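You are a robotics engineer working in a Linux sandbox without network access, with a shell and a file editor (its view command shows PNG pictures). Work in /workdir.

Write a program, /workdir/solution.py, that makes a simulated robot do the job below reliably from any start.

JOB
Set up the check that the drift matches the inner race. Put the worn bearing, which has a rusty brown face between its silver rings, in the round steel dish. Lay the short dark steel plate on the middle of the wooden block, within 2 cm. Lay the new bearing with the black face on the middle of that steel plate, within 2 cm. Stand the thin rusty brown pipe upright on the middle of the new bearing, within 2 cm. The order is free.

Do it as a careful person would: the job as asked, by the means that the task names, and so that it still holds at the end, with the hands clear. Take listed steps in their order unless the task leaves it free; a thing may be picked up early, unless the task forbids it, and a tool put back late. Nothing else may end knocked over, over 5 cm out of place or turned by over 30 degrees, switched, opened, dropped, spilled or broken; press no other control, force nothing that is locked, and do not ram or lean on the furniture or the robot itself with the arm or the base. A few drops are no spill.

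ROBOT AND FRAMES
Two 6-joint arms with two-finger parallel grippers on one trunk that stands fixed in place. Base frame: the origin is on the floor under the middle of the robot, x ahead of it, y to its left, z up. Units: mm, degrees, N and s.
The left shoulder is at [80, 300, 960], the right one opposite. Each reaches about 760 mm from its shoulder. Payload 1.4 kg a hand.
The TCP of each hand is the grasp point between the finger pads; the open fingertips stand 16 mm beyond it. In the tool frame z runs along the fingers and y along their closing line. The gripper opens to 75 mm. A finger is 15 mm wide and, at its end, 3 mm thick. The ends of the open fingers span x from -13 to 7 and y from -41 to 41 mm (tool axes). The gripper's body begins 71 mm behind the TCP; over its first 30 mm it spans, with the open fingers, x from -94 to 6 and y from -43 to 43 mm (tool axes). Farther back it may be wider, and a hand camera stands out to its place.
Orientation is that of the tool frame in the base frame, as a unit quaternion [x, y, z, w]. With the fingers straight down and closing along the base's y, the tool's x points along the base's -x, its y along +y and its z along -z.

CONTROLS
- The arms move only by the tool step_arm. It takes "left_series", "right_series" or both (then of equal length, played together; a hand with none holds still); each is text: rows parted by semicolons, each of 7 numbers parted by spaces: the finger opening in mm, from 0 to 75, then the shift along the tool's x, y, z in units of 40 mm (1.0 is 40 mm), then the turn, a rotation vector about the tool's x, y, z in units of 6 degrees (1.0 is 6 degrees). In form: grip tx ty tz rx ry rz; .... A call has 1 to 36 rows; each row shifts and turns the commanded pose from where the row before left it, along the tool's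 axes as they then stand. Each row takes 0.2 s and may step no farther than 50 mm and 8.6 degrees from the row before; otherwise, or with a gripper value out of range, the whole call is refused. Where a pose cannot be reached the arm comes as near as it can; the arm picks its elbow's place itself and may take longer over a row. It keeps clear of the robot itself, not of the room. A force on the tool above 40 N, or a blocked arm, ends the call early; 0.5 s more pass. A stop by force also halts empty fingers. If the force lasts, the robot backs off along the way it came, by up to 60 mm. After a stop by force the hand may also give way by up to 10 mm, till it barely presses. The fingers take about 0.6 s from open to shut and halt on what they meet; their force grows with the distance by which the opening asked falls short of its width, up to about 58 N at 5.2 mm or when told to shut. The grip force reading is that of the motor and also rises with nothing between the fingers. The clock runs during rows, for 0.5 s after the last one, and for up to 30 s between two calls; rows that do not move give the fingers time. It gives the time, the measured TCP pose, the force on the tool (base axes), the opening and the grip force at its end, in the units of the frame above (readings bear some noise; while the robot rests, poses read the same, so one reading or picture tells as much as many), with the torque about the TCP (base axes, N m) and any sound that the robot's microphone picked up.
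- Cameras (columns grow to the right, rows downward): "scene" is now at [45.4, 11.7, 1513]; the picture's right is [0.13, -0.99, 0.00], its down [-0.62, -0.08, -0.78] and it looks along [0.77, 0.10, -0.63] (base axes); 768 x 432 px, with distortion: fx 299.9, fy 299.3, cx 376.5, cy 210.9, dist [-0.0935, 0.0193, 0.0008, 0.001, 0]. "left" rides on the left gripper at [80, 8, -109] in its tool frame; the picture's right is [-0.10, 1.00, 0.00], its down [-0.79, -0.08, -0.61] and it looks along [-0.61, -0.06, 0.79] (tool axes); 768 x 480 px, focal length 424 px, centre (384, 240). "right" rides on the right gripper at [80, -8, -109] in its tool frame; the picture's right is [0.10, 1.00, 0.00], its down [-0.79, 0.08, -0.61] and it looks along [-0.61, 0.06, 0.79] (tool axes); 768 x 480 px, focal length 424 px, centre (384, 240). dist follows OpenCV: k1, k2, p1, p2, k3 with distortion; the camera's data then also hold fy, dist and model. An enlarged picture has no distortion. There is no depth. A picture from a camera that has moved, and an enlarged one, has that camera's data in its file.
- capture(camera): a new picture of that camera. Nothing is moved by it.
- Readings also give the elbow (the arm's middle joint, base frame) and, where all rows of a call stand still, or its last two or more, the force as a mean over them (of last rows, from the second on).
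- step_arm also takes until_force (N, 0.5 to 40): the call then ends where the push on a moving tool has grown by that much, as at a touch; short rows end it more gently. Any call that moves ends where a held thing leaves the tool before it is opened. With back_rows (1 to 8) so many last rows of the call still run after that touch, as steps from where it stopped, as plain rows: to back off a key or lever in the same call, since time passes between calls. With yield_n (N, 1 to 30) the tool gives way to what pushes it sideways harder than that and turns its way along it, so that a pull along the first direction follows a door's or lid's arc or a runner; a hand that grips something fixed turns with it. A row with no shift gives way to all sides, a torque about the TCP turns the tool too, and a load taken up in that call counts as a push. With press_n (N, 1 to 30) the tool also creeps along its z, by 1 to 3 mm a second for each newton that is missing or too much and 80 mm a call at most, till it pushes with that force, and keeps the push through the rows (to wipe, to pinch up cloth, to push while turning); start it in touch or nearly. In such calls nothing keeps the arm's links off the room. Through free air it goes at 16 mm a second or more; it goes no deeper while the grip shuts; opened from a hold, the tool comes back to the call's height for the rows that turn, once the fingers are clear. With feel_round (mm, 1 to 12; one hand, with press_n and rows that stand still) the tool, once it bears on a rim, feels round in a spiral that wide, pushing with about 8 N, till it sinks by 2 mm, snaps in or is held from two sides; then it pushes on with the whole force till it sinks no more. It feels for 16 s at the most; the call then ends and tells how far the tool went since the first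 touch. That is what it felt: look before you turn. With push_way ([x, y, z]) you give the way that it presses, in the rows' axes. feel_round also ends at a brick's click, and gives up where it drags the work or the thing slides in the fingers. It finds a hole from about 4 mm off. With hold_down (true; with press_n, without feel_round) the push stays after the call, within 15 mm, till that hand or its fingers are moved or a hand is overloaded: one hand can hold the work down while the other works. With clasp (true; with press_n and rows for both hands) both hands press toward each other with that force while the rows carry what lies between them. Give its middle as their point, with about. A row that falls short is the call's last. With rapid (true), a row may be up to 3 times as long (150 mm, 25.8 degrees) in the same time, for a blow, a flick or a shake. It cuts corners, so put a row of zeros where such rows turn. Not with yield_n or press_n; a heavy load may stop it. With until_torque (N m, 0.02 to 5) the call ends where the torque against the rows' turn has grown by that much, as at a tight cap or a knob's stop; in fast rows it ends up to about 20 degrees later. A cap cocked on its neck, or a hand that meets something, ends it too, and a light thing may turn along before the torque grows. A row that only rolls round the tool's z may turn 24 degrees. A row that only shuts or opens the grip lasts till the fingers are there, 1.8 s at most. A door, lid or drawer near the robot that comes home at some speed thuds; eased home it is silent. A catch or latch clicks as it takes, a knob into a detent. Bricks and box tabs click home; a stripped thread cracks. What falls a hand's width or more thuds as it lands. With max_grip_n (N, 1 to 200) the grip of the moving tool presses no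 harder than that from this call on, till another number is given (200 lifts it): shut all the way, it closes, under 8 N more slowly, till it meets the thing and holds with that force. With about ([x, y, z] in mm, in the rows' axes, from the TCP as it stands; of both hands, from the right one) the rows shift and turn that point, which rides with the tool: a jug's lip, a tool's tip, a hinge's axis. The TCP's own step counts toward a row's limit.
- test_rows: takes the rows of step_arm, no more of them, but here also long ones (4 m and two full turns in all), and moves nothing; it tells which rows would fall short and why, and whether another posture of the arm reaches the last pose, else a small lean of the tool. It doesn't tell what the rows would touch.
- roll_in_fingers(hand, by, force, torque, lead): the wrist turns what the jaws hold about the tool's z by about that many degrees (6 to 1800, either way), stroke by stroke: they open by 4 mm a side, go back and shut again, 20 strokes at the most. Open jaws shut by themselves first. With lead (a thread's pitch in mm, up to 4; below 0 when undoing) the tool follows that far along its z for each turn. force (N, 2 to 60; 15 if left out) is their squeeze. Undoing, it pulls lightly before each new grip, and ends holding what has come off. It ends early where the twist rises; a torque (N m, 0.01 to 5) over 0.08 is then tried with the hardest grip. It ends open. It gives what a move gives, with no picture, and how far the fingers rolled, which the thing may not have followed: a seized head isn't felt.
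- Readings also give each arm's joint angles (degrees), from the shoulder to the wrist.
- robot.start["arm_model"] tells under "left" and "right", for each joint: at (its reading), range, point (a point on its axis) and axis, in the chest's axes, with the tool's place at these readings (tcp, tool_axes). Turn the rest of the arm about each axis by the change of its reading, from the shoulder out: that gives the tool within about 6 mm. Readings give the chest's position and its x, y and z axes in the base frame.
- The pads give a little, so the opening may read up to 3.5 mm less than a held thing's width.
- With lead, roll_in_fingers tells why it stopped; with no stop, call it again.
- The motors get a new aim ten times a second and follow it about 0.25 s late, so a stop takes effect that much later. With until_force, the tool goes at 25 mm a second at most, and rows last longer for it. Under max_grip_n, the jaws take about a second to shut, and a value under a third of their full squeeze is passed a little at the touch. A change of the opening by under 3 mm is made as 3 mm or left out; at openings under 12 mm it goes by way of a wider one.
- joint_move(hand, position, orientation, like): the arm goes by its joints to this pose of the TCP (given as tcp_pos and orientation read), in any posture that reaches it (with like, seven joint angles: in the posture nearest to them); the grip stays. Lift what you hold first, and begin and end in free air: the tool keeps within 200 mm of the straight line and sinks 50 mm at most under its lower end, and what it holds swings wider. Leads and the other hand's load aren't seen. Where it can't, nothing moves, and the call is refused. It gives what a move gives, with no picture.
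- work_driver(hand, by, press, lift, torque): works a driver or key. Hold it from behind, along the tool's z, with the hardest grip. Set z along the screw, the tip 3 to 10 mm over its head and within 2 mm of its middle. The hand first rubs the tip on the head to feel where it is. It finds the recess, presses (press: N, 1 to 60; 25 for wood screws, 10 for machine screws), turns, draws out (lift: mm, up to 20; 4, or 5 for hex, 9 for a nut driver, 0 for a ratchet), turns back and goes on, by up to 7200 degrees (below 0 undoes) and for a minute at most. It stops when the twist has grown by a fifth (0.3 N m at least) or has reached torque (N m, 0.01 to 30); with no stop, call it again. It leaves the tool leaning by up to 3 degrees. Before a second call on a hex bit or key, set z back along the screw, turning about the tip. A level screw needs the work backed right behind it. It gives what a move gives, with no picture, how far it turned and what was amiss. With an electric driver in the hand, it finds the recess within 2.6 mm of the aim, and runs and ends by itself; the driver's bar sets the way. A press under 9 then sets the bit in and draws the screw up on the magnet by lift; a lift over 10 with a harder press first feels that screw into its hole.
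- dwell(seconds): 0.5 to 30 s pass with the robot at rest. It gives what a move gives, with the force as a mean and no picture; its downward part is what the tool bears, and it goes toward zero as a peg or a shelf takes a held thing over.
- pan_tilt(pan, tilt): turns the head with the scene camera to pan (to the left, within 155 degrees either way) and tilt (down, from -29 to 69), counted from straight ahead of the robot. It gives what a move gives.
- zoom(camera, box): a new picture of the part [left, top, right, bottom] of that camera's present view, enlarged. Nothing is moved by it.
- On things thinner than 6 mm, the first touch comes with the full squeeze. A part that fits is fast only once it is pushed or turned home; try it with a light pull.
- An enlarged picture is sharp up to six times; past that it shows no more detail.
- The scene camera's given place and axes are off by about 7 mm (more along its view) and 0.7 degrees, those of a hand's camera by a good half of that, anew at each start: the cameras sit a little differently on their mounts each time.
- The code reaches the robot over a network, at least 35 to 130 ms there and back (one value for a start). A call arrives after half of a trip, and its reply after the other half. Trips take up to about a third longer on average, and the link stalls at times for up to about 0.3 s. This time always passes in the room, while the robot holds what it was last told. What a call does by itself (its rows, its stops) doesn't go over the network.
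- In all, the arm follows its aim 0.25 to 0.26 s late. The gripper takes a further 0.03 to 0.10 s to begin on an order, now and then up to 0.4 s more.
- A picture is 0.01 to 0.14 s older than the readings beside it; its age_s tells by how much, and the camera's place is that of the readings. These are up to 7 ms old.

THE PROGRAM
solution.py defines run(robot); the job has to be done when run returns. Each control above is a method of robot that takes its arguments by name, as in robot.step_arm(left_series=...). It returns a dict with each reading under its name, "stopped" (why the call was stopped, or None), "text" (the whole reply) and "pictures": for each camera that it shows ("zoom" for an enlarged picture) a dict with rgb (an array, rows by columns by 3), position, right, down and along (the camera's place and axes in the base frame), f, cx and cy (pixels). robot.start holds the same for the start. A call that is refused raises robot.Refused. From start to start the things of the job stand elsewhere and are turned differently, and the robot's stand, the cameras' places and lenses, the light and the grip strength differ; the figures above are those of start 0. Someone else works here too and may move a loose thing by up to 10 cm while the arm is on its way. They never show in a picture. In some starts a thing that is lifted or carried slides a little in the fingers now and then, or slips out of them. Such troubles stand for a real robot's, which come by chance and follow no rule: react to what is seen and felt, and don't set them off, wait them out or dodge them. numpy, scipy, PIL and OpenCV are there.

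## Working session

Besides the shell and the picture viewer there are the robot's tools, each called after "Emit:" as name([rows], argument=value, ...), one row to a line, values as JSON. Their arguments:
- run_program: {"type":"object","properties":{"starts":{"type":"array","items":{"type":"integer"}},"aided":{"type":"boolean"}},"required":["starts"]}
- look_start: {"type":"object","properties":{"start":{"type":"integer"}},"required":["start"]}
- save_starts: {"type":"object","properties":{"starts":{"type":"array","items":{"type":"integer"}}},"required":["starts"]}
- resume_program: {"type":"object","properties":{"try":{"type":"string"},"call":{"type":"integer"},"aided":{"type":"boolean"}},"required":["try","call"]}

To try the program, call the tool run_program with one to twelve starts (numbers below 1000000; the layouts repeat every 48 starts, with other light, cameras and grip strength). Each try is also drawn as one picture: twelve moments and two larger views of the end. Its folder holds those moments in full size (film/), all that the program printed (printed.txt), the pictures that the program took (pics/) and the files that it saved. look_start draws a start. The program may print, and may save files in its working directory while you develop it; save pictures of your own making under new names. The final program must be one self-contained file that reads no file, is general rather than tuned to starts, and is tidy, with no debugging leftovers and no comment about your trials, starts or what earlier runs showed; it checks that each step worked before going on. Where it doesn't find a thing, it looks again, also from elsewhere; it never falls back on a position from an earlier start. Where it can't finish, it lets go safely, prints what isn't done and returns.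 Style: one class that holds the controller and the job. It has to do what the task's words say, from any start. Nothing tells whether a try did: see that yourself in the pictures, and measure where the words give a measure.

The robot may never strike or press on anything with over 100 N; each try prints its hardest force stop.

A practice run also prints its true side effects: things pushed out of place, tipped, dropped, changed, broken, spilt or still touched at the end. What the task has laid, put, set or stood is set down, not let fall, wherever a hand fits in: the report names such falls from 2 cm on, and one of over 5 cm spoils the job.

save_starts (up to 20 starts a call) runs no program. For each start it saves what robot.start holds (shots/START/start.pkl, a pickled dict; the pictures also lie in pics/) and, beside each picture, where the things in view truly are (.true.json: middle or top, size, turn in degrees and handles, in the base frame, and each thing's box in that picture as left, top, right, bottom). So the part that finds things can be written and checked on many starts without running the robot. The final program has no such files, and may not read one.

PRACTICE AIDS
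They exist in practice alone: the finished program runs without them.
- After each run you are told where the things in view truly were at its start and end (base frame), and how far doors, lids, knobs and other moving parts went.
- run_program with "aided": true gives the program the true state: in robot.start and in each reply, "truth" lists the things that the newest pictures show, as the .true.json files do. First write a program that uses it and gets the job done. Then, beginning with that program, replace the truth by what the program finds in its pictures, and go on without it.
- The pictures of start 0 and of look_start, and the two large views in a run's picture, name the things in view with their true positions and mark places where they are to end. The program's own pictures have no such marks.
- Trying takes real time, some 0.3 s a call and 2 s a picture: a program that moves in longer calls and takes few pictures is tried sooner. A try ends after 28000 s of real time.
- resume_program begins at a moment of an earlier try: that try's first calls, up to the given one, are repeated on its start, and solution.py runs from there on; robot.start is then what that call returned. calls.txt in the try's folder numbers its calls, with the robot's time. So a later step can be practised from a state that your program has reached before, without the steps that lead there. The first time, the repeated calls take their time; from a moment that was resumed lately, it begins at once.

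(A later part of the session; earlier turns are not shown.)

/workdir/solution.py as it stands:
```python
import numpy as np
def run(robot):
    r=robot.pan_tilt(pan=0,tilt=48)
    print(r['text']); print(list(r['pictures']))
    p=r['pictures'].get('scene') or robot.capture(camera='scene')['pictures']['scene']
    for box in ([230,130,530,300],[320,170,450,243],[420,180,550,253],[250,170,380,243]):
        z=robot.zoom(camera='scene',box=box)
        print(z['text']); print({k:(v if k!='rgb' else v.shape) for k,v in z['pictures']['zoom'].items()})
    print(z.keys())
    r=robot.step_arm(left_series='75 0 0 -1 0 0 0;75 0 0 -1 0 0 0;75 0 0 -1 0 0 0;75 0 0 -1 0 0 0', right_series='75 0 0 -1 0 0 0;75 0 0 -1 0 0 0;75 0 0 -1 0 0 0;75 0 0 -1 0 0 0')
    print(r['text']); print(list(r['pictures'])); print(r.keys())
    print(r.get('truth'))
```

```bash
cd /workdir/runs/005_start0 && cut -c1-400 printed.txt | head -90; ls . pics film; cat calls.txt
```

```text
clock: 1.2
left_tcp_pos: [393.3, 302.9, 890.6]
left_orientation: [-0.001, 1.0, 0.004, -0.008]
left_contact_force: [-0.6, -0.1, 0.6]
left_wrist_torque: [-0.02, 0.0, 0.02]
left_finger_gap: 75.1
left_finger_force: 0.1
left_joint angles: [-0.3, 26.5, 0.0, 92.5, 62.0, 90.4, -0.2]
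left_elbow: [198.2, 301.0, 1196.1]
right_tcp_pos: [397.8, -302.0, 884.4]
right_orientation: [0.0, 1.0, 0.0, 0.002]
right_contact_force: [0.3, 0.3, -0.4]
right_wrist_torque: [-0.02, 0.0, -0.01]
right_finger_gap: 75.1
right_finger_force: 0.1
right_joint angles: [-0.3, 26.8, 0.0, 93.2, 59.8, 90.0, -0.3]
right_elbow: [199.1, -300.9, 1195.9]
chest position: [-0.1, -0.3, 960.0]
chest axes: [[1.0, 0.0, 0.0], [0.0, 1.0, 0.0], [0.0, 0.0, 1.0]]
head pan, tilt: [0.1, 47.9]
[]
2.48 times; it has an f, cx and cy of its own
{'position': array([  38.3,    0. , 1498.9]), 'right': array([ 9.e-04, -1.e+00,  0.e+00]), 'down': array([-7.423e-01, -7.000e-04, -6.701e-01]), 'along': array([ 6.701e-01,  6.000e-04, -7.423e-01]), 'f': 742.7, 'cx': 375.3, 'cy': 207.3, 'age_s': 0.03, 'rgb': (435, 768, 3)}
5.87 times; it has an f, cx and cy of its own
{'position': array([  38.3,    0. , 1498.9]), 'right': array([ 9.e-04, -1.e+00,  0.e+00]), 'down': array([-7.423e-01, -7.000e-04, -6.701e-01]), 'along': array([ 6.701e-01,  6.000e-04, -7.423e-01]), 'f': 1761.1, 'cx': 333.6, 'cy': 243.7, 'age_s': 0.037, 'rgb': (435, 768, 3)}
5.67 times; it has an f, cx and cy of its own
{'position': array([  38.3,    0. , 1498.9]), 'right': array([ 9.e-04, -1.e+00,  0.e+00]), 'down': array([-7.423e-01, -7.000e-04, -6.701e-01]), 'along': array([ 6.701e-01,  6.000e-04, -7.423e-01]), 'f': 1701.2, 'cx': -247.2, 'cy': 185.1, 'age_s': 0.044, 'rgb': (435, 768, 3)}
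5.79 times; it has an f, cx and cy of its own
{'position': array([  38.3,    0. , 1498.9]), 'right': array([ 9.e-04, -1.e+00,  0.e+00]), 'down': array([-7.423e-01, -7.000e-04, -6.701e-01]), 'along': array([ 6.701e-01,  6.000e-04, -7.423e-01]), 'f': 1737.8, 'cx': 747.6, 'cy': 243.9, 'age_s': 0.051, 'rgb': (435, 768, 3)}
dict_keys(['stopped', 'text', '5.79 times; it has an f, cx and cy of its own', 'truth', 'pictures'])
clock: 3.4
left_tcp_pos: [393.5, 301.9, 1003.3]
left_orientation: [-0.001, 1.0, 0.003, -0.01]
left_contact_force: [-2.4, 0.4, -2.6]
left_wrist_torque: [-0.01, -0.01, -0.03]
left_finger_gap: 75.1
left_finger_force: 0.1
left_joint angles: [-0.1, 25.7, 0.0, 67.8, 87.7, 90.4, 0.0]
left_elbow: [195.0, 299.9, 1198.1]
left hand out of reach, approached as far as the arm can: row 4 (row 4: joint 4 at its end (1 is at the shoulder); short by 42.0 mm and 0.0 degrees)
right_tcp_pos: [395.1, -302.0, 1009.3]
right_orientation: [0.0, 1.0, 0.0, 0.0]
right_contact_force: [-5.8, -0.5, -3.5]
right_wrist_torque: [-0.01, -0.01, 0.04]
right_finger_gap: 75.1
right_finger_force: 0.0
right_joint angles: [-0.3, 25.1, 0.0, 67.1, 87.8, 90.0, -0.3]
right_elbow: [191.8, -300.9, 1198.9]
right hand out of reach, approached as far as the arm can: row 4 (row 4: joint 4 at its end (1 is at the shoulder); short by 33.0 mm and 0.0 degrees)
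left joints allow a turn about the tool's z of: [120.0, -120.0]
right joints allow a turn about the tool's z of: [120.0, -120.0]
chest position: [-0.1, -0.3, 960.0]
chest axes: [[1.0, 0.0, 0.0], [0.0, 1.0, 0.0], [0.0, 0.0, 1.0]]
head pan, tilt: [0.1, 47.9]
[]
dict_keys(['stopped', 'text', 'clock', 'left_tcp_pos', 'left_orientation', 'left_contact_force', 'left_wrist_torque', 'left_finger_gap', 'left_finger_force', 'left_joint angles', 'left_elbow', 'left hand out of reach, approached as far as the arm can', 'right_tcp_pos', 'right_orientation', 'right_contact_force', 'right_wrist_torque', 'right_finger_gap', 'right_finger_force', 'right_joint angles', 
[{'name': 'worn bearing', 'centre': [656.0, 27.0, 866.0], 'size': [40.0, 40.0, 12.0], 'yaw': -128.0, 'tilt': 0, 'foot_top_z': [860.0, 872.0]}, {'name': 'dish', 'top': [609.0, 263.0, 874.0], 'size': [94.0, 94.0], 'yaw': 113.0}, {'name': 'short press plate', 'centre': [514.0, 19.0, 866.0], 'size': [85.0, 38.0, 12.0], 'yaw': -90.0, 'tilt': 0, 'foot_top_z': [860.0, 872.0]}, {'name': 'hardwood block', 
.:
calls.txt
film
film.png
pics
printed.txt
solution.py

film:
00_0s.png
01_0s.png
02_0s.png
03_1s.png
04_1s.png
05_1s.png
06_1s.png
07_1s.png
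08_1s.png
09_3s.png
10_3s.png
11_3s.png

pics:
000_left.json
000_left.png
000_right.json
000_right.png
000_scene.json
000_scene.png
002_scene.json
002_scene.png
003_zoom.json
003_zoom.png
004_zoom.json
004_zoom.png
005_zoom.json
005_zoom.png
006_zoom.json
006_zoom.png
1 1.2 s pan_tilt
2 1.4 s capture
3 1.5 s zoom
4 1.6 s zoom
5 1.8 s zoom
6 1.9 s zoom
7 3.4 s step_arm
```

```bash
cd /workdir && cat > mont.py <<'E'
import sys
from PIL import Image
out=sys.argv[1]; cols=int(sys.argv[2]); sc=float(sys.argv[3]); fs=sys.argv[4:]
from PIL import ImageDraw
ims=[Image.open(f).convert('RGB') for f in fs]
ims=[m.resize((int(m.width*sc),int(m.height*sc)),Image.LANCZOS) if sc!=1 else m for m in ims]
w=max(m.width for m in ims); h=max(m.height for m in ims)
W=Image.new('RGB',(w*cols,h*((len(ims)+cols-1)//cols)))
for i,m in enumerate(ims):
    ImageDraw.Draw(m).text((2,2),'/'.join(fs[i].replace('/pics','').split('/')[-2:]),fill=(255,255,0))
    W.paste(m,((i%cols)*w,(i//cols)*h))
W.save(out)
E
python3 mont.py v/a.png 2 1 runs/005_start0/pics/00[3-6]_zoom.png
```

```text
(no output)
```

View /workdir/v/a.png

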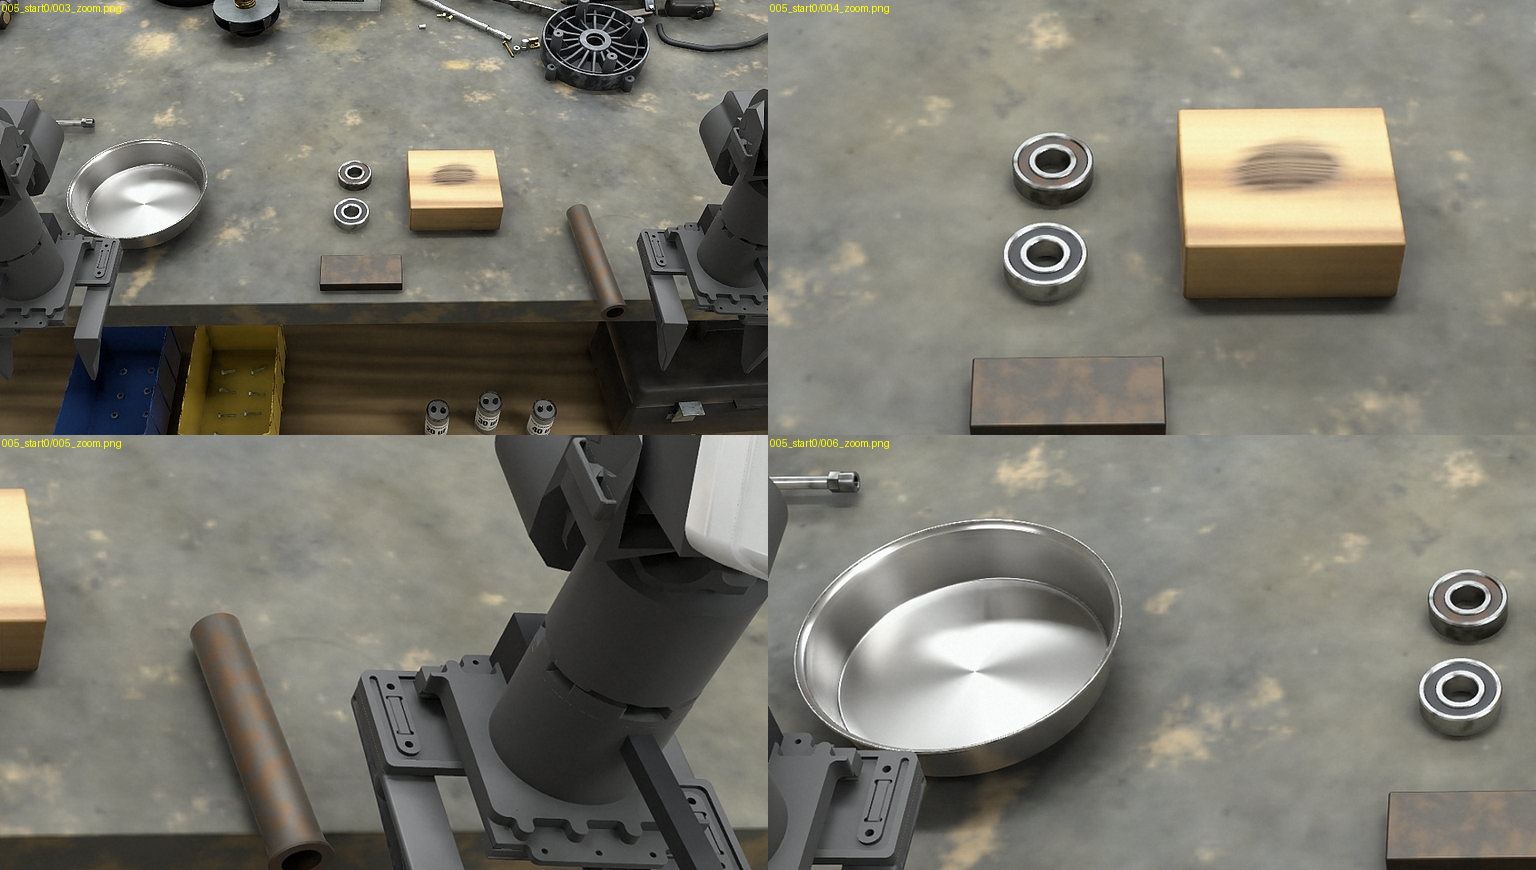

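View /workdir/runs/005_start0/film.png

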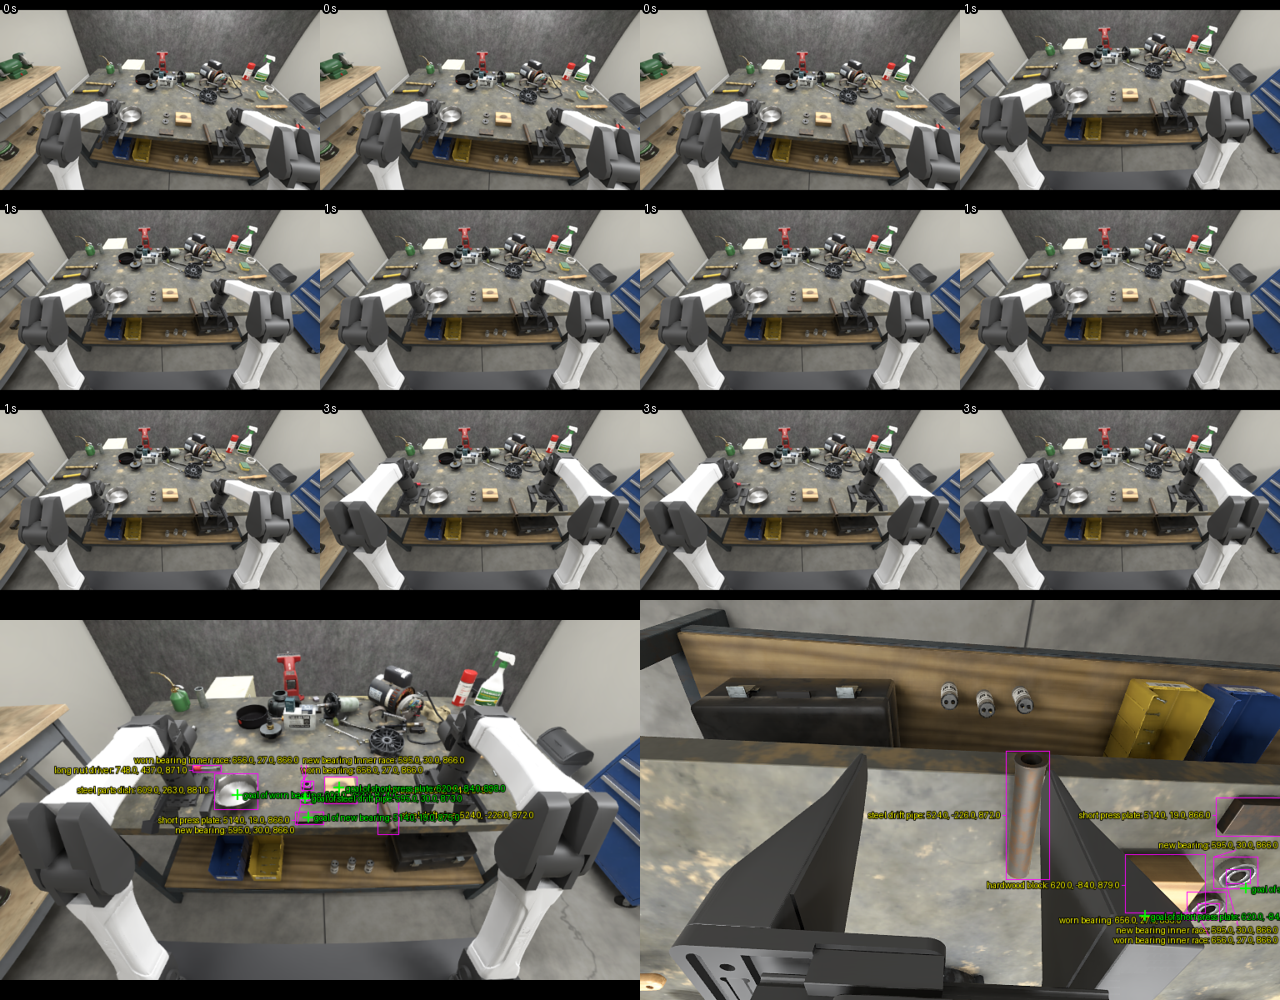

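```bash
cd /workdir && cat > kin.py <<'E'
import numpy as np, pickle
from scipy.spatial.transform import Rotation as Rot
from scipy.optimize import least_squares
class Kin:
    def __init__(s, start, hand):
        m=start['arm_model'][hand]; s.idx=[i for i,a in enumerate(m['axis']) if np.linalg.norm(a)>.5]
        s.at=np.array(m['at'])[s.idx]; s.rng=np.array(m['range'])[s.idx]
        c=np.array(start['chest position'])
        s.pt=np.array(m['point'])[s.idx]+c; s.ax=np.array(m['axis'])[s.idx]; s.ax/=np.linalg.norm(s.ax,axis=1)[:,None]
        s.tcp=np.array(m['tcp'])+c; s.R=Rot.from_matrix(np.array(m['tool_axes']).T).as_matrix()
    def fk(s,q,full=False):
        R=np.eye(3); t=np.zeros(3); pts=[];axs=[]
        for a,p,d in zip(s.ax,s.pt,np.radians(q-s.at)):
            pts.append(R@p+t); axs.append(R@a)
            Q=Rot.from_rotvec(a*d).as_matrix(); t=t+R@(p-Q@p); R=R@Q
        if full: return R@s.tcp+t,R@s.R,np.array(pts),np.array(axs)
        return R@s.tcp+t,R@s.R
    def ik(s,p,R,q0=None):
        q=s.at.copy() if q0 is None else np.array(q0,float)
        for i in range(60):
            P,Q,pts,axs=s.fk(q,True)
            e=np.r_[p-P,200*Rot.from_matrix(R@Q.T).as_rotvec()]
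            if np.linalg.norm(e)<.05: break
            J=np.vstack([np.cross(axs,P-pts).T,200*axs.T])
            d=np.degrees(np.linalg.solve(J.T@J+100*np.eye(6),J.T@e))
            q=q+d*min(1,20/np.abs(d).max())
        return q,np.linalg.norm(e),min((q-s.rng[:,0]).min(),(s.rng[:,1]-q).min())
DOWN=np.diag([-1.,1,-1])
def ori(yaw=0,pitch=0,roll=0):
    "pitch>0: fingers lean to point forward; yaw about base z; roll about tool z"
    return Rot.from_euler('z',yaw,degrees=True).as_matrix()@Rot.from_euler('y',-pitch,degrees=True).as_matrix()@DOWN@Rot.from_euler('z',roll,degrees=True).as_matrix()
if __name__=='__main__':
    np.set_printoptions(precision=0,suppress=True,linewidth=150)
    st=pickle.load(open('shots/0/start.pkl','rb')); k=Kin(st,'right')
    print('fingers down, yaw along the arm: margin by (r,z)')
    for pitch in (-30,-20,0,15,30):
      print('pitch',pitch)
      for z in (876,920,960,1000,1040,1080):
        o=f'{z:5d} '
        for r in (300,350,400,450,500,550,600,650,700,750):
            q,e,m=k.ik(np.array([60+r,-300,z]),ori(0,pitch)); o+=f'{r}:{m:4.0f}  ' if e<1 else f'{r}: --   '
        print(o)
    for yaw in (0,20,45,60,75,90):
      for pitch in (60,75,90):
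        q,e,m=k.ik(np.array([620,-84,990]),ori(yaw,pitch),[-20,30,90,0,90,0]); print(yaw,pitch,q,round(e,1),round(m))
E
python3 kin.py
```

```text
fingers down, yaw along the arm: margin by (r,z)
pitch -30
  876 300:  -1  350: -15  400: --   450: --   500: --   550: --   600: --   650: --   700: --   750: --   
  920 300: -10  350: -26  400: --   450: --   500: --   550: --   600: --   650: --   700: --   750: --   
  960 300: -18  350: --   400: --   450: --   500: --   550: --   600: --   650: --   700: --   750: --   
 1000 300: -28  350: --   400: --   450: --   500: --   550: --   600: --   650: --   700: --   750: --   
 1040 300: -43  350: --   400: --   450: --   500: --   550: --   600: --   650: --   700: --   750: --   
 1080 300: --   350: --   400: --   450: --   500: --   550: --   600: --   650: --   700: --   750: --   
pitch -20
  876 300:  10  350:   1  400: --   450: --   500: --   550: --   600: --   650: --   700: --   750: --   
  920 300:   2  350:  -8  400: --   450: --   500: --   550: --   600: --   650: --   700: --   750: --   
  960 300:  -7  350: -19  400: --   450: --   500: --   550: --   600: --   650: --   700: --   750: --   
 1000 300: -17  350: --   400: --   450: --   500: --   550: --   600: --   650: --   700: --   750: --   
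 1040 300: -28  350: --   400: --   450: --   500: --   550: --   600: --   650: --   700: --   750: --   
 1080 300: --   350: --   400: --   450: --   500: --   550: --   600: --   650: --   700: --   750: --   
pitch 0
  876 300:  33  350:  28  400:  21  450:   9  500: --   550: --   600: --   650: --   700: --   750: --   
  920 300:  24  350:  19  400:  12  450:  -6  500: --   550: --   600: --   650: --   700: --   750: --   
  960 300:  15  350:  10  400:   2  450: --   500: --   550: --   600: --   650: --   700: --   750: --   
 1000 300:   6  350:   1  400: -11  450: --   500: --   550: --   600: --   650: --   700: --   750: --   
 1040 300:  -4  350: -11  400: --   450: --   500: --   550: --   600: --   650: --   700: --   750: --   
 1080 300: -16  350: --   400: --   450: --   500: --   550: --   600: --   650: --   700: --   750: --   
pitch 15
  876 300:  51  350:  48  400:  44  450:  38  500:  27  550: --   600: --   650: --   700: --   750: --   
  920 300:  41  350:  39  400:  35  450:  29  500:  16  550: --   600: --   650: --   700: --   750: --   
  960 300:  31  350:  30  400:  26  450:  19  500: --   550: --   600: --   650: --   700: --   750: --   
 1000 300:  22  350:  21  400:  17  450:   7  500: --   550: --   600: --   650: --   700: --   750: --   
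 1040 300:  13  350:  11  400:   6  450: --   500: --   550: --   600: --   650: --   700: --   750: --   
 1080 300:   3  350:  -0  400: -11  450: --   500: --   550: --   600: --   650: --   700: --   750: --   
pitch 30
  876 300:  38  350:  49  400:  61  450:  63  500:  57  550:  48  600: --   650: --   700: --   750: --   
  920 300:  45  350:  56  400:  57  450:  54  500:  48  550:  39  600: --   650: --   700: --   750: --   
  960 300:  48  350:  49  400:  49  450:  45  500:  39  550:  28  600: --   650: --   700: --   750: --   
 1000 300:  39  350:  40  400:  39  450:  36  500:  29  550: --   600: --   650: --   700: --   750: --   
 1040 300:  30  350:  31  400:  30  450:  26  500:  16  550: --   600: --   650: --   700: --   750: --   
 1080 300:  21  350:  22  400:  20  450:  14  500: --   550: --   600: --   650: --   700: --   750: --   
0 60 [ 26.  36.  73.  14. 113.  14.] 0.0 65
0 75 [ 28.  31.  93. -17. 117.   8.] 0.0 61
0 90 [ 29.  34. 104. -49. 119.   0.] 0.0 39
20 60 [21. 33. 78.  9. 91.  1.] 0.0 76
20 75 [ 21.  29.  98. -21.  91.   0.] 0.0 67
20 90 [ 22.  32. 109. -51.  92.   0.] 0.0 37
45 60 [ 15.  37.  71.  15.  65. -16.] 0.0 63
45 75 [ 14.  32.  92. -16.  60.  -9.] 0.0 58
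45 90 [ 13.  35. 103. -48.  58.   0.] 0.0 40
60 60 [ 12.  44.  58.  29.  50. -29.] 0.0 48
60 75 [ 10.  38.  81.  -6.  42. -17.] 0.0 40
60 90 [  9.  40.  94. -44.  39.   0.] 0.0 37
75 60 [ 11.  66.  14.  63.  39. -46.] 1.0 12
75 75 [  8.  47.  61.  16.  27. -32.] 0.0 25
75 90 [  6.  48.  80. -38.  21.   0.] 0.0 19
90 60 [ 10.  66.  16.  73.  31. -64.] 35.8 14
90 75 [  7.  66.  24.  59.  17. -58.] 17.0 15
90 90 [  5.  58.  60. -29.   5.  -0.] 0.0 3
```

```bash
cd /workdir && cat > dev.py <<'E'
import numpy as np, pickle
from scipy.spatial.transform import Rotation as Rot
np.set_printoptions(precision=1,suppress=True,linewidth=170)
DOWN=np.diag([-1.,1,-1])
def ori(yaw=0,pitch=0,roll=0):
    return Rot.from_euler('z',yaw,degrees=True).as_matrix()@Rot.from_euler('y',-pitch,degrees=True).as_matrix()@DOWN@Rot.from_euler('z',roll,degrees=True).as_matrix()
class Dev:
    def __init__(s,robot):
        s.r=robot; s.st=robot.start; s.log=[]; s.grip={'left':75,'right':75}
    def pose(s,h): return np.array(s.st[h+'_tcp_pos']),Rot.from_quat(s.st[h+'_orientation']).as_matrix()
    def rows(s,h,p0,R0,p,R,step=40,turn=7,hold=0):
        rv=Rot.from_matrix(R0.T@R).as_rotvec()
        n=int(max(1,np.ceil(np.linalg.norm(p-p0)/step),np.ceil(np.degrees(np.linalg.norm(rv))/turn)))
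        out=[]
        for i in range(n):
            Ri=R0@Rot.from_rotvec(rv*i/n).as_matrix()
            out.append([s.grip[h],*(Ri.T@(p-p0)/n/40),*(np.degrees(rv)/n/6)])
        out+=[[s.grip[h],0,0,0,0,0,0]]*hold
        return ';'.join(' '.join('%.4f'%v for v in r) for r in out)
    def raw(s,h,txt,**k):
        s.st=s.r.step_arm(**{h+'_series':txt},**k); return s.st
    def go(s,h,p,R,step=40,hold=0,**k):
        p0,R0=s.pose(h); p=np.array(p,float)
        s.raw(h,s.rows(h,p0,R0,p,R,step=step,hold=hold),**k); s.show(h,p,R)
    def show(s,h,p=None,R=None):
        P,Q=s.pose(h)
        print(h,'t',s.st['clock'],P,'' if p is None else ('err',P-p,np.degrees(Rot.from_matrix(Q@R.T).as_rotvec())),'q',np.array(s.st[h+'_joint angles']),'F',s.st[h+'_contact_force'],s.st[h+'_finger_gap'],s.st['stopped'],[v for k,v in s.st.items() if 'reach' in k])
    def cap(s,c,tag='',box=None):
        r=s.r.capture(camera=c) if box is None else s.r.zoom(camera=c,box=box)
        p=list(r['pictures'].values())[0]
        s.log.append(dict(tag=tag,cam=c,pic=p,st={k:v for k,v in s.st.items() if k not in('pictures','text')},truth=r.get('truth')))
        return p
    def zoom_at(s,sc,P,w=130,tag=''):
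        import cv2
        d=np.array(P)-sc['position']; c=np.array([d@sc['right'],d@sc['down'],d@sc['along']])
        u,v=cv2.projectPoints(c[None],np.zeros(3),np.zeros(3),np.array([[sc['f'],0,sc['cx']],[0,sc['fy'],sc['cy']],[0,0,1]]),sc['dist'])[0].ravel()
        return s.cap('scene',tag,[int(u-w/2),int(v-w*9/32),int(u+w/2),int(v+w*9/32)])
    def save(s): pickle.dump(s.log,open('log.pkl','wb'))
E
cat dev.py > solution.py; cat >> solution.py <<'E'
def run(robot):
    d=Dev(robot); h='right'; d.show(h)
    d.raw(h,'75 0 0 -1 0 0 0;75 0 0 -1 0 0 0'); d.show(h)
    for i in range(3): d.raw(h,'75 0 0 0 0 0 0'); d.show(h)
    for i in range(5): d.raw(h,'75 0 0 -0.05 0 0 0'); d.show(h)
    for i in range(5): d.raw(h,'75 0 0 0.05 0 0 0'); d.show(h)
    for i in range(5): d.raw(h,'75 0 0.05 0 0 0 0'); d.show(h)
    robot.pan_tilt(pan=0,tilt=45); sc=d.cap('scene')
    d.go(h,[450,-200,1050],ori(20,45))
    R=ori(90,90,0)
    R=Rot.from_euler('y',45,degrees=True).as_matrix()@R
    d.go(h,[420,0,1100],R); d.go(h,[420,0,1100],R)
    P,Q=d.pose(h); d.zoom_at(sc,P-Q[:,2]*70,w=260,tag='side')
    R=Rot.from_euler('y',-90,degrees=True).as_matrix()@R
    d.go(h,[420,0,1100],R); d.go(h,[420,0,1100],R)
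    P,Q=d.pose(h); d.zoom_at(sc,P-Q[:,2]*70,w=200,tag='top')
    d.cap('right','open'); d.grip[h]=40; d.raw(h,'40 0 0 0 0 0 0'); d.show(h); d.cap('right','40'); 
    d.grip[h]=0; d.raw(h,'0 0 0 0 0 0 0'); d.show(h); d.cap('right','0'); 
    d.save()
E
```

```text
(no output)
```

Emit:
run_program(starts=[0])

```text
start 0: the program ran to its end; ended at 31 s after 33 calls; force stops 0; side effects: none; picture: runs/006_start0/film.png
truly, at the start (base frame, mm): worn bearing middle [656.0, 27.0, 866.0], turned -128.0 degrees; dish top [609.0, 263.0, 874.0], turned 113.0 degrees; short press plate middle [514.0, 19.0, 866.0], turned -90.0 degrees; hardwood block top [620.0, -84.0, 898.0], turned -90.0 degrees; new bearing middle [595.0, 30.0, 866.0], turned -179.0 degrees; steel drift pipe middle [524.0, -226.0, 872.0], turned -85.0 degrees; steel parts dish middle [609.0, 263.0, 881.0], turned 113.0 degrees; hardwood block middle [620.0, -84.0, 879.0], turned -90.0 degrees; new bearing inner race middle [595.0, 30.0, 866.0], turned to 0.0 degrees (shut 0.0, open 360.0); worn bearing inner race middle [656.0, 27.0, 866.0], turned to 0.0 degrees (shut 0.0, open 360.0); long nut driver middle [748.0, 437.0, 871.0], turned -90.0 degrees
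truly, at the end (base frame, mm): worn bearing middle [656.0, 27.0, 866.0], turned -128.0 degrees; dish top [609.0, 263.0, 874.0], turned 113.0 degrees; short press plate middle [514.0, 19.0, 866.0], turned -90.0 degrees; hardwood block top [620.0, -84.0, 898.0], turned -90.0 degrees; new bearing middle [595.0, 30.0, 866.0], turned -179.0 degrees; steel drift pipe middle [524.0, -226.0, 872.0], turned -85.0 degrees; steel parts dish middle [609.0, 263.0, 881.0], turned 113.0 degrees; new bearing inner race middle [595.0, 30.0, 866.0], turned to 0.0 degrees (shut 0.0, open 360.0); hardwood block middle [620.0, -84.0, 879.0], turned -90.0 degrees; worn bearing inner race middle [656.0, 27.0, 866.0], turned to 0.0 degrees (shut 0.0, open 360.0); long nut driver middle [748.0, 437.0, 871.0], turned -90.0 degrees
truly, parts that move: new bearing inner race turns from 0 (shut) to 360 (open) degrees: 0 at the start, 0 to 0 on the way, 0 at the end; worn bearing inner race turns from 0 (shut) to 360 (open) degrees: 0 at the start, 0 to 0 on the way, 0 at the end
ight t 6.1 [ 396.9 -302.5  965.6]  q [-0.4 24.8  0.  77.7 78.  90.  -0.4] F [-0.9, 0.2, -0.6] 75.1 None []
right t 6.9 [ 396.9 -302.3  968.4]  q [-0.4 24.8  0.  77.1 78.6 90.  -0.4] F [-1.1, 0.0, -1.2] 75.1 None []
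right t 7.8 [ 397.  -302.2  970.3]  q [-0.4 24.8  0.  76.5 79.1 90.  -0.4] F [-2.1, 0.3, -2.1] 75.1 None []
right t 8.6 [ 397.3 -302.2  970.3]  q [-0.4 24.8  0.  76.5 79.  90.  -0.4] F [0.9, -0.6, -0.3] 75.1 None []
right t 9.5 [ 397.9 -302.7  969.6]  q [-0.4 24.8  0.  76.7 78.7 90.  -0.4] F [3.6, -0.5, 2.1] 75.1 None []
right t 10.3 [ 397.9 -302.   968. ]  q [-0.3 24.8  0.  77.1 78.3 90.  -0.3] F [3.7, 0.7, 2.5] 75.1 None []
right t 11.2 [ 397.9 -302.1  965.6]  q [-0.3 24.8  0.  77.7 77.8 90.  -0.3] F [4.6, -0.2, 1.7] 75.1 None []
right t 12.0 [ 398.2 -302.2  963.7]  q [-0.4 24.8  0.  78.  77.3 90.  -0.4] F [3.4, 0.5, 2.0] 75.1 None []
right t 12.8 [ 397.  -301.5  962.9]  q [-0.2 24.7  0.  78.3 77.3 90.  -0.3] F [5.0, -0.1, 1.1] 75.1 None []
right t 13.7 [ 397.  -300.   962.7]  q [ 0.  24.8  0.  78.3 77.4 90.   0. ] F [3.2, -0.3, -0.2] 75.1 None []
right t 14.5 [ 397.  -297.1  962.8]  q [ 0.4 24.8  0.  78.3 77.4 90.   0.4] F [2.5, -0.9, 1.1] 75.1 None []
right t 15.4 [ 397.  -295.1  962.8]  q [ 0.7 24.8  0.  78.3 77.4 89.9  0.7] F [2.6, -1.1, -0.5] 75.1 None []
right t 16.2 [ 397.7 -292.5  962.9]  q [ 1.1 24.8  0.  78.3 77.2 89.9  1. ] F [3.8, 0.4, 1.4] 75.1 None []
right t 19.8 [ 450.8 -200.8 1049.6] ('err', array([ 0.8, -0.8, -0.4]), array([-0.2,  0.4, -0.6])) q [12.9 -1.   0.  98.4 38.1 85.6 -4.7] F [4.3, 0.9, 2.4] 75.1 None []
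right t 22.9 [ 417.1    0.2 1108.4] ('err', array([-2.9,  0.2,  8.4]), array([ 0.2, -1.5, -0.1])) q [ 19.   16.4   0.  104.5 -31.6  19.1  44.1] F [0.1, -0.6, 2.8] 75.1 None []
right t 23.7 [ 419.4    1.1 1099.5] ('err', array([-0.6,  1.1, -0.5]), array([ 0.1, -0. ,  0.1])) q [ 19.   17.8   0.  104.8 -32.7  18.9  45.2] F [-1.2, -0.4, 1.3] 75.1 None []
right t 27.1 [ 421.6   -1.  1092.3] ('err', array([ 1.6, -1. , -7.7]), array([-0.3,  1.3,  0.3])) q [ 21.8   6.6   0.  119.5 -35.2  21.6 -44.6] F [4.2, 1.0, -0.9] 75.1 None []
right t 28.2 [ 420.    -0.2 1098.7] ('err', array([ 0. , -0.2, -1.3]), array([0.1, 0.1, 0.1])) q [ 22.1   5.9   0.  119.6 -35.7  21.9 -44.7] F [6.1, 1.3, 0.2] 75.1 None []
right t 29.5 [ 420.1   -0.  1097.3]  q [ 22.1   5.9   0.  119.5 -35.1  22.  -45. ] F [2.0, 0.9, -1.2] 40.0 None []
right t 30.9 [ 420.2    0.2 1099.2]  q [ 22.1   5.9   0.  119.6 -35.9  22.  -44.9] F [3.3, -0.6, -0.5] 0.0 None []
```

```bash
cd /workdir && head -9 runs/006_start0/printed.txt; ls runs/006_start0 runs/006_start0/pics | tr '\n' ' '; python3 mont.py v/a.png 2 1 runs/006_start0/pics/*_zoom.png $(ls runs/006_start0/pics/*_right.png | tail -2)
```

```text
right t 0.0 [ 397.8 -301.8  884.4]  q [-0.3 26.8  0.  93.2 59.8 90.  -0.3] F [0.3, 0.5, -0.3] 75.1 None []
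right t 1.0 [ 396.2 -302.5  959. ]  q [-0.4 24.8  0.  79.1 76.7 90.  -0.4] F [-3.3, -0.4, -1.7] 75.1 None []
right t 1.9 [ 396.3 -302.8  959.1]  q [-0.5 24.8  0.  79.1 76.7 90.  -0.4] F [0.0, 0.1, -0.8] 75.1 None []
right t 2.7 [ 396.3 -302.8  959.1]  q [-0.5 24.8  0.  79.1 76.7 90.  -0.4] F [0.2, -0.4, -1.8] 75.1 None []
right t 3.5 [ 396.4 -302.8  959.2]  q [-0.5 24.8  0.  79.1 76.7 90.  -0.4] F [-0.1, 0.0, -1.8] 75.1 None []
right t 4.4 [ 397.1 -302.8  961.6]  q [-0.4 24.8  0.  78.5 77.2 90.  -0.4] F [-2.8, 0.2, -3.6] 75.1 None []
right t 5.2 [ 397.  -302.7  963.7]  q [-0.4 24.8  0.  78.1 77.7 90.  -0.4] F [-1.5, 0.4, -1.3] 75.1 None []
right t 6.1 [ 396.9 -302.5  965.6]  q [-0.4 24.8  0.  77.7 78.  90.  -0.4] F [-0.9, 0.2, -0.6] 75.1 None []
right t 6.9 [ 396.9 -302.3  968.4]  q [-0.4 24.8  0.  77.1 78.6 90.  -0.4] F [-1.1, 0.0, -1.2] 75.1 None []
runs/006_start0: calls.txt film film.png log.pkl pics printed.txt solution.py  runs/006_start0/pics: 000_left.json 000_left.png 000_right.json 000_right.png 000_scene.json 000_scene.png 024_scene.json 024_scene.png 029_zoom.json 029_zoom.png 033_zoom.json 033_zoom.png 034_right.json 034_right.png 036_right.json 036_right.png 038_right.json 038_right.png 
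```

View /workdir/v/a.png

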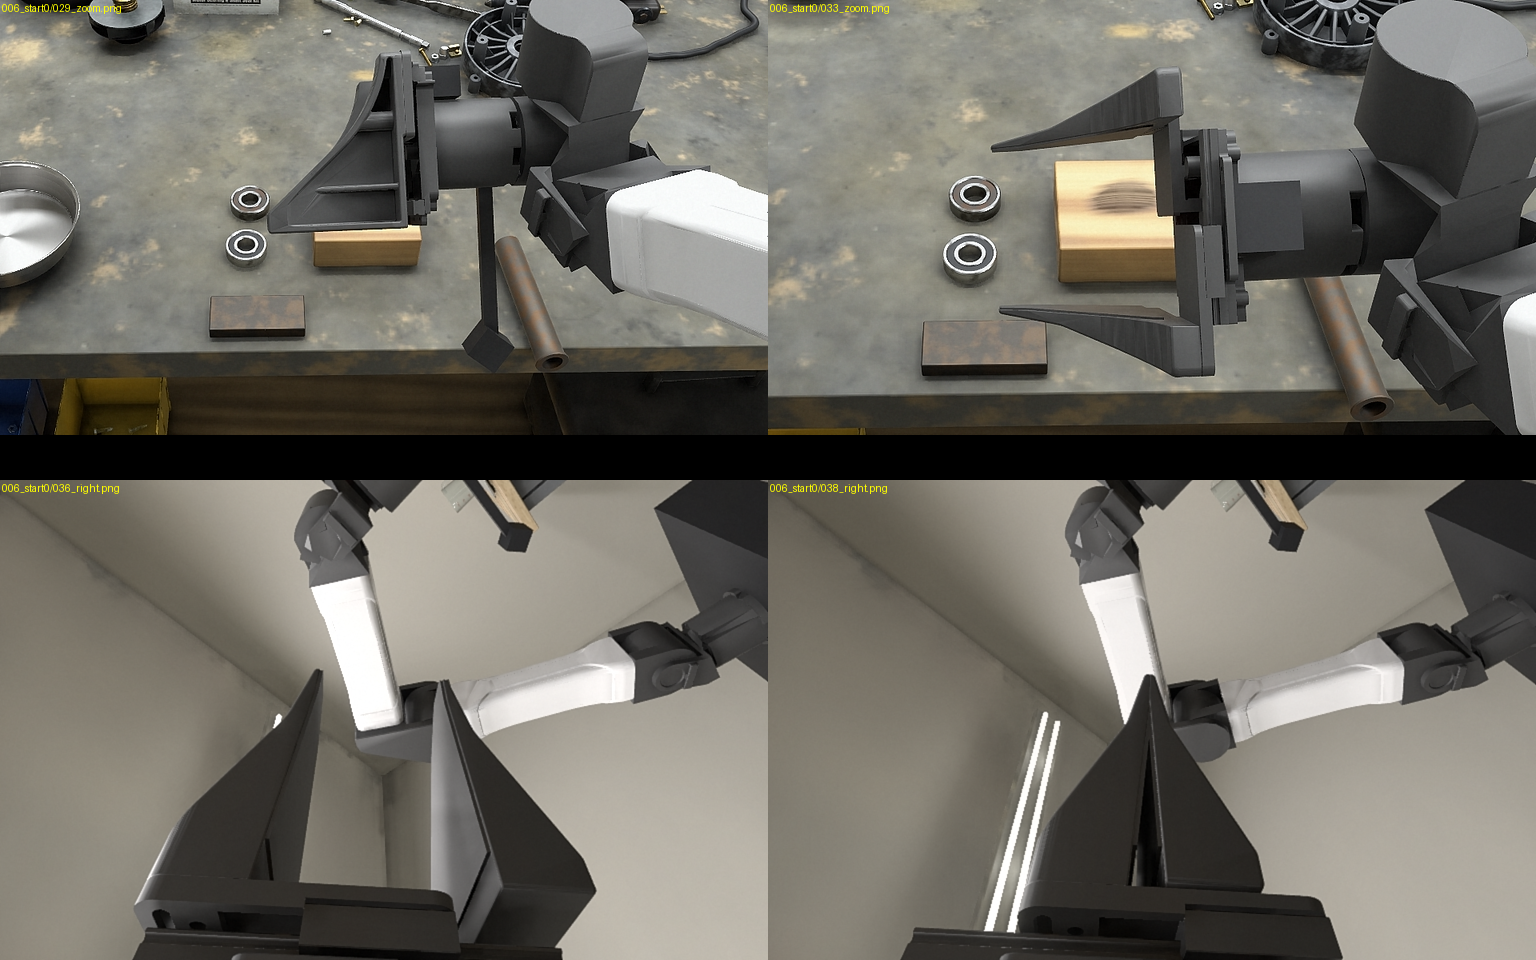

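```bash
cd /workdir && cat dev.py > solution.py; cat >> solution.py <<'E'
def run(robot):
    d=Dev(robot); h='right'
    robot.pan_tilt(pan=0,tilt=45); sc=d.cap('scene')
    def goo(h,p,R,n=3):
        for i in range(n): d.go(h,p,R)
    d.go(h,[400,-300,960],ori(0,0)); d.go('left',[400,300,960],ori(0,0))
    d.go('left',[450,350,1000],ori(0,40))
    d.go(h,[500,-350,1000],ori(0,40))
    for pitch,x in ((40,660),(50,690),(60,720)):
        R=ori(-5,pitch); goo(h,[x,-355,930],R)
        d.go(h,[x,-355,860],R,step=5,until_force=8); print(d.st['text'][:600] if pitch==40 else '')
        d.zoom_at(sc,[x-60,-355,880],w=130,tag='touch%d'%pitch); d.cap(h,'touch')
        d.go(h,[x,-355,950],R)
    # views
    d.go(h,[550,-250,1000],ori(5,30))
    R=ori(5,15); goo(h,np.array([500,-228,875])-R[:,2]*70,R); d.cap(h,'pipe')
    d.go(h,[500,-200,1000],ori(10,30))
    R=ori(21,40); goo(h,np.array([620,-84,915])-R[:,2]*60,R); d.cap(h,'block')
    goo(h,np.array([620,-84,930]),R); d.cap(h,'block')
    d.go(h,[500,-200,1000],ori(10,30)); d.go(h,[400,-400,1000],ori(-20,30))
    h='left'
    R=ori(-27,42); d.go(h,[520,100,1000],R); goo(h,np.array([595,30,877])-R[:,2]*100,R); d.cap(h,'new100')
    goo(h,np.array([595,30,877])-R[:,2]*50,R); d.cap(h,'new50')
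    d.go(h,[520,100,1000],R)
    R=ori(-4,35); d.go(h,[520,260,1000],R); goo(h,np.array([609,263,877])-R[:,2]*110,R); d.cap(h,'dish')
    d.save()
E
```

```text
(no output)
```

Emit:
run_program(starts=[0], aided=true)

```text
start 0: the program ran to its end; ended at 58 s after 58 calls; force stops 0; side effects: none; picture: runs/007_start0/film.png
truly, at the start (base frame, mm): worn bearing middle [656.0, 27.0, 866.0], turned -128.0 degrees; dish top [609.0, 263.0, 874.0], turned 113.0 degrees; short press plate middle [514.0, 19.0, 866.0], turned -90.0 degrees; hardwood block top [620.0, -84.0, 898.0], turned -90.0 degrees; new bearing middle [595.0, 30.0, 866.0], turned -179.0 degrees; steel drift pipe middle [524.0, -226.0, 872.0], turned -85.0 degrees; steel parts dish middle [609.0, 263.0, 881.0], turned 113.0 degrees; hardwood block middle [620.0, -84.0, 879.0], turned -90.0 degrees; new bearing inner race middle [595.0, 30.0, 866.0], turned to 0.0 degrees (shut 0.0, open 360.0); worn bearing inner race middle [656.0, 27.0, 866.0], turned to 0.0 degrees (shut 0.0, open 360.0); long nut driver middle [748.0, 437.0, 871.0], turned -90.0 degrees
truly, at the end (base frame, mm): worn bearing middle [656.0, 27.0, 866.0], turned -128.0 degrees; dish top [609.0, 263.0, 874.0], turned 113.0 degrees; short press plate middle [514.0, 19.0, 866.0], turned -90.0 degrees; hardwood block top [620.0, -84.0, 898.0], turned -90.0 degrees; new bearing middle [595.0, 30.0, 866.0], turned -179.0 degrees; steel drift pipe middle [524.0, -226.0, 872.0], turned -85.0 degrees; steel parts dish middle [609.0, 263.0, 881.0], turned 113.0 degrees; new bearing inner race middle [595.0, 30.0, 866.0], turned to 0.0 degrees (shut 0.0, open 360.0); worn bearing inner race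 middle [656.0, 27.0, 866.0], turned to 0.0 degrees (shut 0.0, open 360.0); long nut driver middle [748.0, 437.0, 871.0], turned -90.0 degrees; hardwood block middle [620.0, -84.0, 879.0], turned -90.0 degrees; worn shaft seal middle [964.0, 184.0, 912.0], turned -90.0 degrees; pump impeller middle [964.0, 184.0, 904.0], turned -90.0 degrees
truly, parts that move: new bearing inner race turns from 0 (shut) to 360 (open) degrees: 0 at the start, 0 to 0 on the way, 0 at the end; worn bearing inner race turns from 0 (shut) to 360 (open) degrees: 0 at the start, 0 to 0 on the way, 0 at the end; front puller jaw turns from -6 (shut) to 28 (open) degrees: -0.3 at the start, -0.3 to -0.3 on the way, -0.3 at the end; upper puller jaw turns from -6 (shut) to 28 (open) degrees: 21 at the start, 21 to 21 on the way, 21 at the end; puller spindle slides from -60 (shut) to 2 (open) mm: 0 at the start, 0 to 0 on the way, 0 at the end; puller screw turns from -14400 (shut) to 480 (open) degrees: -0 at the start, -0 to -0 on the way, -0 at the end
1 None []
right t 40.5 [619.9 -83.7 930.2] ('err', array([-0.1,  0.3,  0.2]), array([0. , 0.1, 0.1])) q [21.1 52.2  0.  46.8 41.1 90.   0. ] F [-7.4, -2.2, -2.1] 75.1 None []
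right t 42.3 [ 502.1 -195.9  994.7] ('err', array([ 2.1,  4.1, -5.3]), array([-0.1,  0.8, -0. ])) q [13.6 23.3  0.  75.1 52.4 91.7  3.1] F [6.1, 2.5, 1.9] 75.1 None []
right t 44.1 [ 399.  -402.3 1001.4] ('err', array([-1. , -2.3,  1.4]), array([-0.3,  0.3, -0.4])) q [-16.    0.2   0.  101.8  48.2  92.5   3.6] F [0.3, 1.0, 0.8] 75.1 None []
left t 46.2 [ 518.8   99.6 1001.2] ('err', array([-1.2, -0.4,  1.2]), array([-0.1, -0.4,  0.3])) q [23.  22.   0.  80.9 34.7 87.4 -2.8] F [-9.5, 3.3, -4.5] 75.1 None []
left t 47.2 [534.8  62.9 950.6] ('err', array([-0.6,  2.5, -0.7]), array([-0.2,  0.6, -0.6])) q [26.2 30.4  0.  79.6 28.4 88.8 -0.8] F [-2.0, 1.4, -0.4] 75.1 None []
left t 48.1 [536.   60.2 951.7] ('err', array([ 0.6, -0.2,  0.4]), array([ 0.5, -0.2,  0.2])) q [26.9 30.6  0.  79.2 28.3 90.4 -0.2] F [-3.4, 3.3, 0.2] 75.1 None []
left t 48.9 [536.   60.3 951.7] ('err', array([ 0.6, -0.1,  0.4]), array([ 0.3, -0. ,  0.1])) q [26.8 30.6  0.  79.2 28.3 90.1 -0.2] F [-3.4, 0.8, -1.0] 75.1 None []
left t 50.1 [564.4  44.9 916.4] ('err', array([-0.8, -0.3,  2.2]), array([-0.4, -0.2,  0. ])) q [26.8 39.2  0.  74.  24.5 89.7  0. ] F [1.0, -0.6, 1.5] 75.1 None []
left t 51.0 [565.5  44.3 915.2] ('err', array([ 0.3, -0.9,  1. ]), array([-0.2, -0.2, -0.1])) q [26.8 39.7  0.  73.3 24.8 89.8 -0.1] F [-3.4, 1.0, 0.3] 75.1 None []
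left t 52.0 [564.7  43.2 915.1] ('err', array([-0.5, -2. ,  0.9]), array([-0. , -0.2, -0.1])) q [26.9 39.7  0.  73.3 24.8 89.9 -0.1] F [-9.1, 5.0, -2.2] 75.1 None []
left t 53.4 [526.   98.5 996.1] ('err', array([ 6. , -1.5, -3.9]), array([ 0.1, -0.2,  0.3])) q [22.8 23.9  0.  79.2 34.7 87.6 -2.9] F [6.4, -2.8, 1.9] 75.1 None []
left t 55.0 [516.8 260.6 992.3] ('err', array([-3.2,  0.6, -7.7]), array([-0.1,  0.9, -0.4])) q [ 4.9 19.5  0.  82.7 43.7 90.2  0.5] F [-1.5, 0.9, -1.4] 75.1 None []
left t 55.9 [539.4 268.5 972.6] ('err', array([-6.7,  1.1,  5.5]), array([0. , 0.3, 0.5])) q [ 3.8 24.1  0.  80.9 40.4 90.1  0.2] F [-9.2, 0.2, -3.2] 75.1 None []
left t 56.8 [546.6 267.8 968.7] ('err', array([0.5, 0.4, 1.6]), array([ 0.2, -0.2, -0. ])) q [ 3.8 25.4  0.  80.3 39.1 90.1 -0.2] F [-1.8, 0.1, -1.2] 75.1 None []
left t 57.7 [548.4 267.8 969.2] ('err', array([2.3, 0.4, 2.1]), array([ 0.2, -0.6,  0.1])) q [ 3.8 25.4  0.  80.3 38.7 90.1 -0.2] F [-0.4, -0.1, 0.8] 75.1 None []
```

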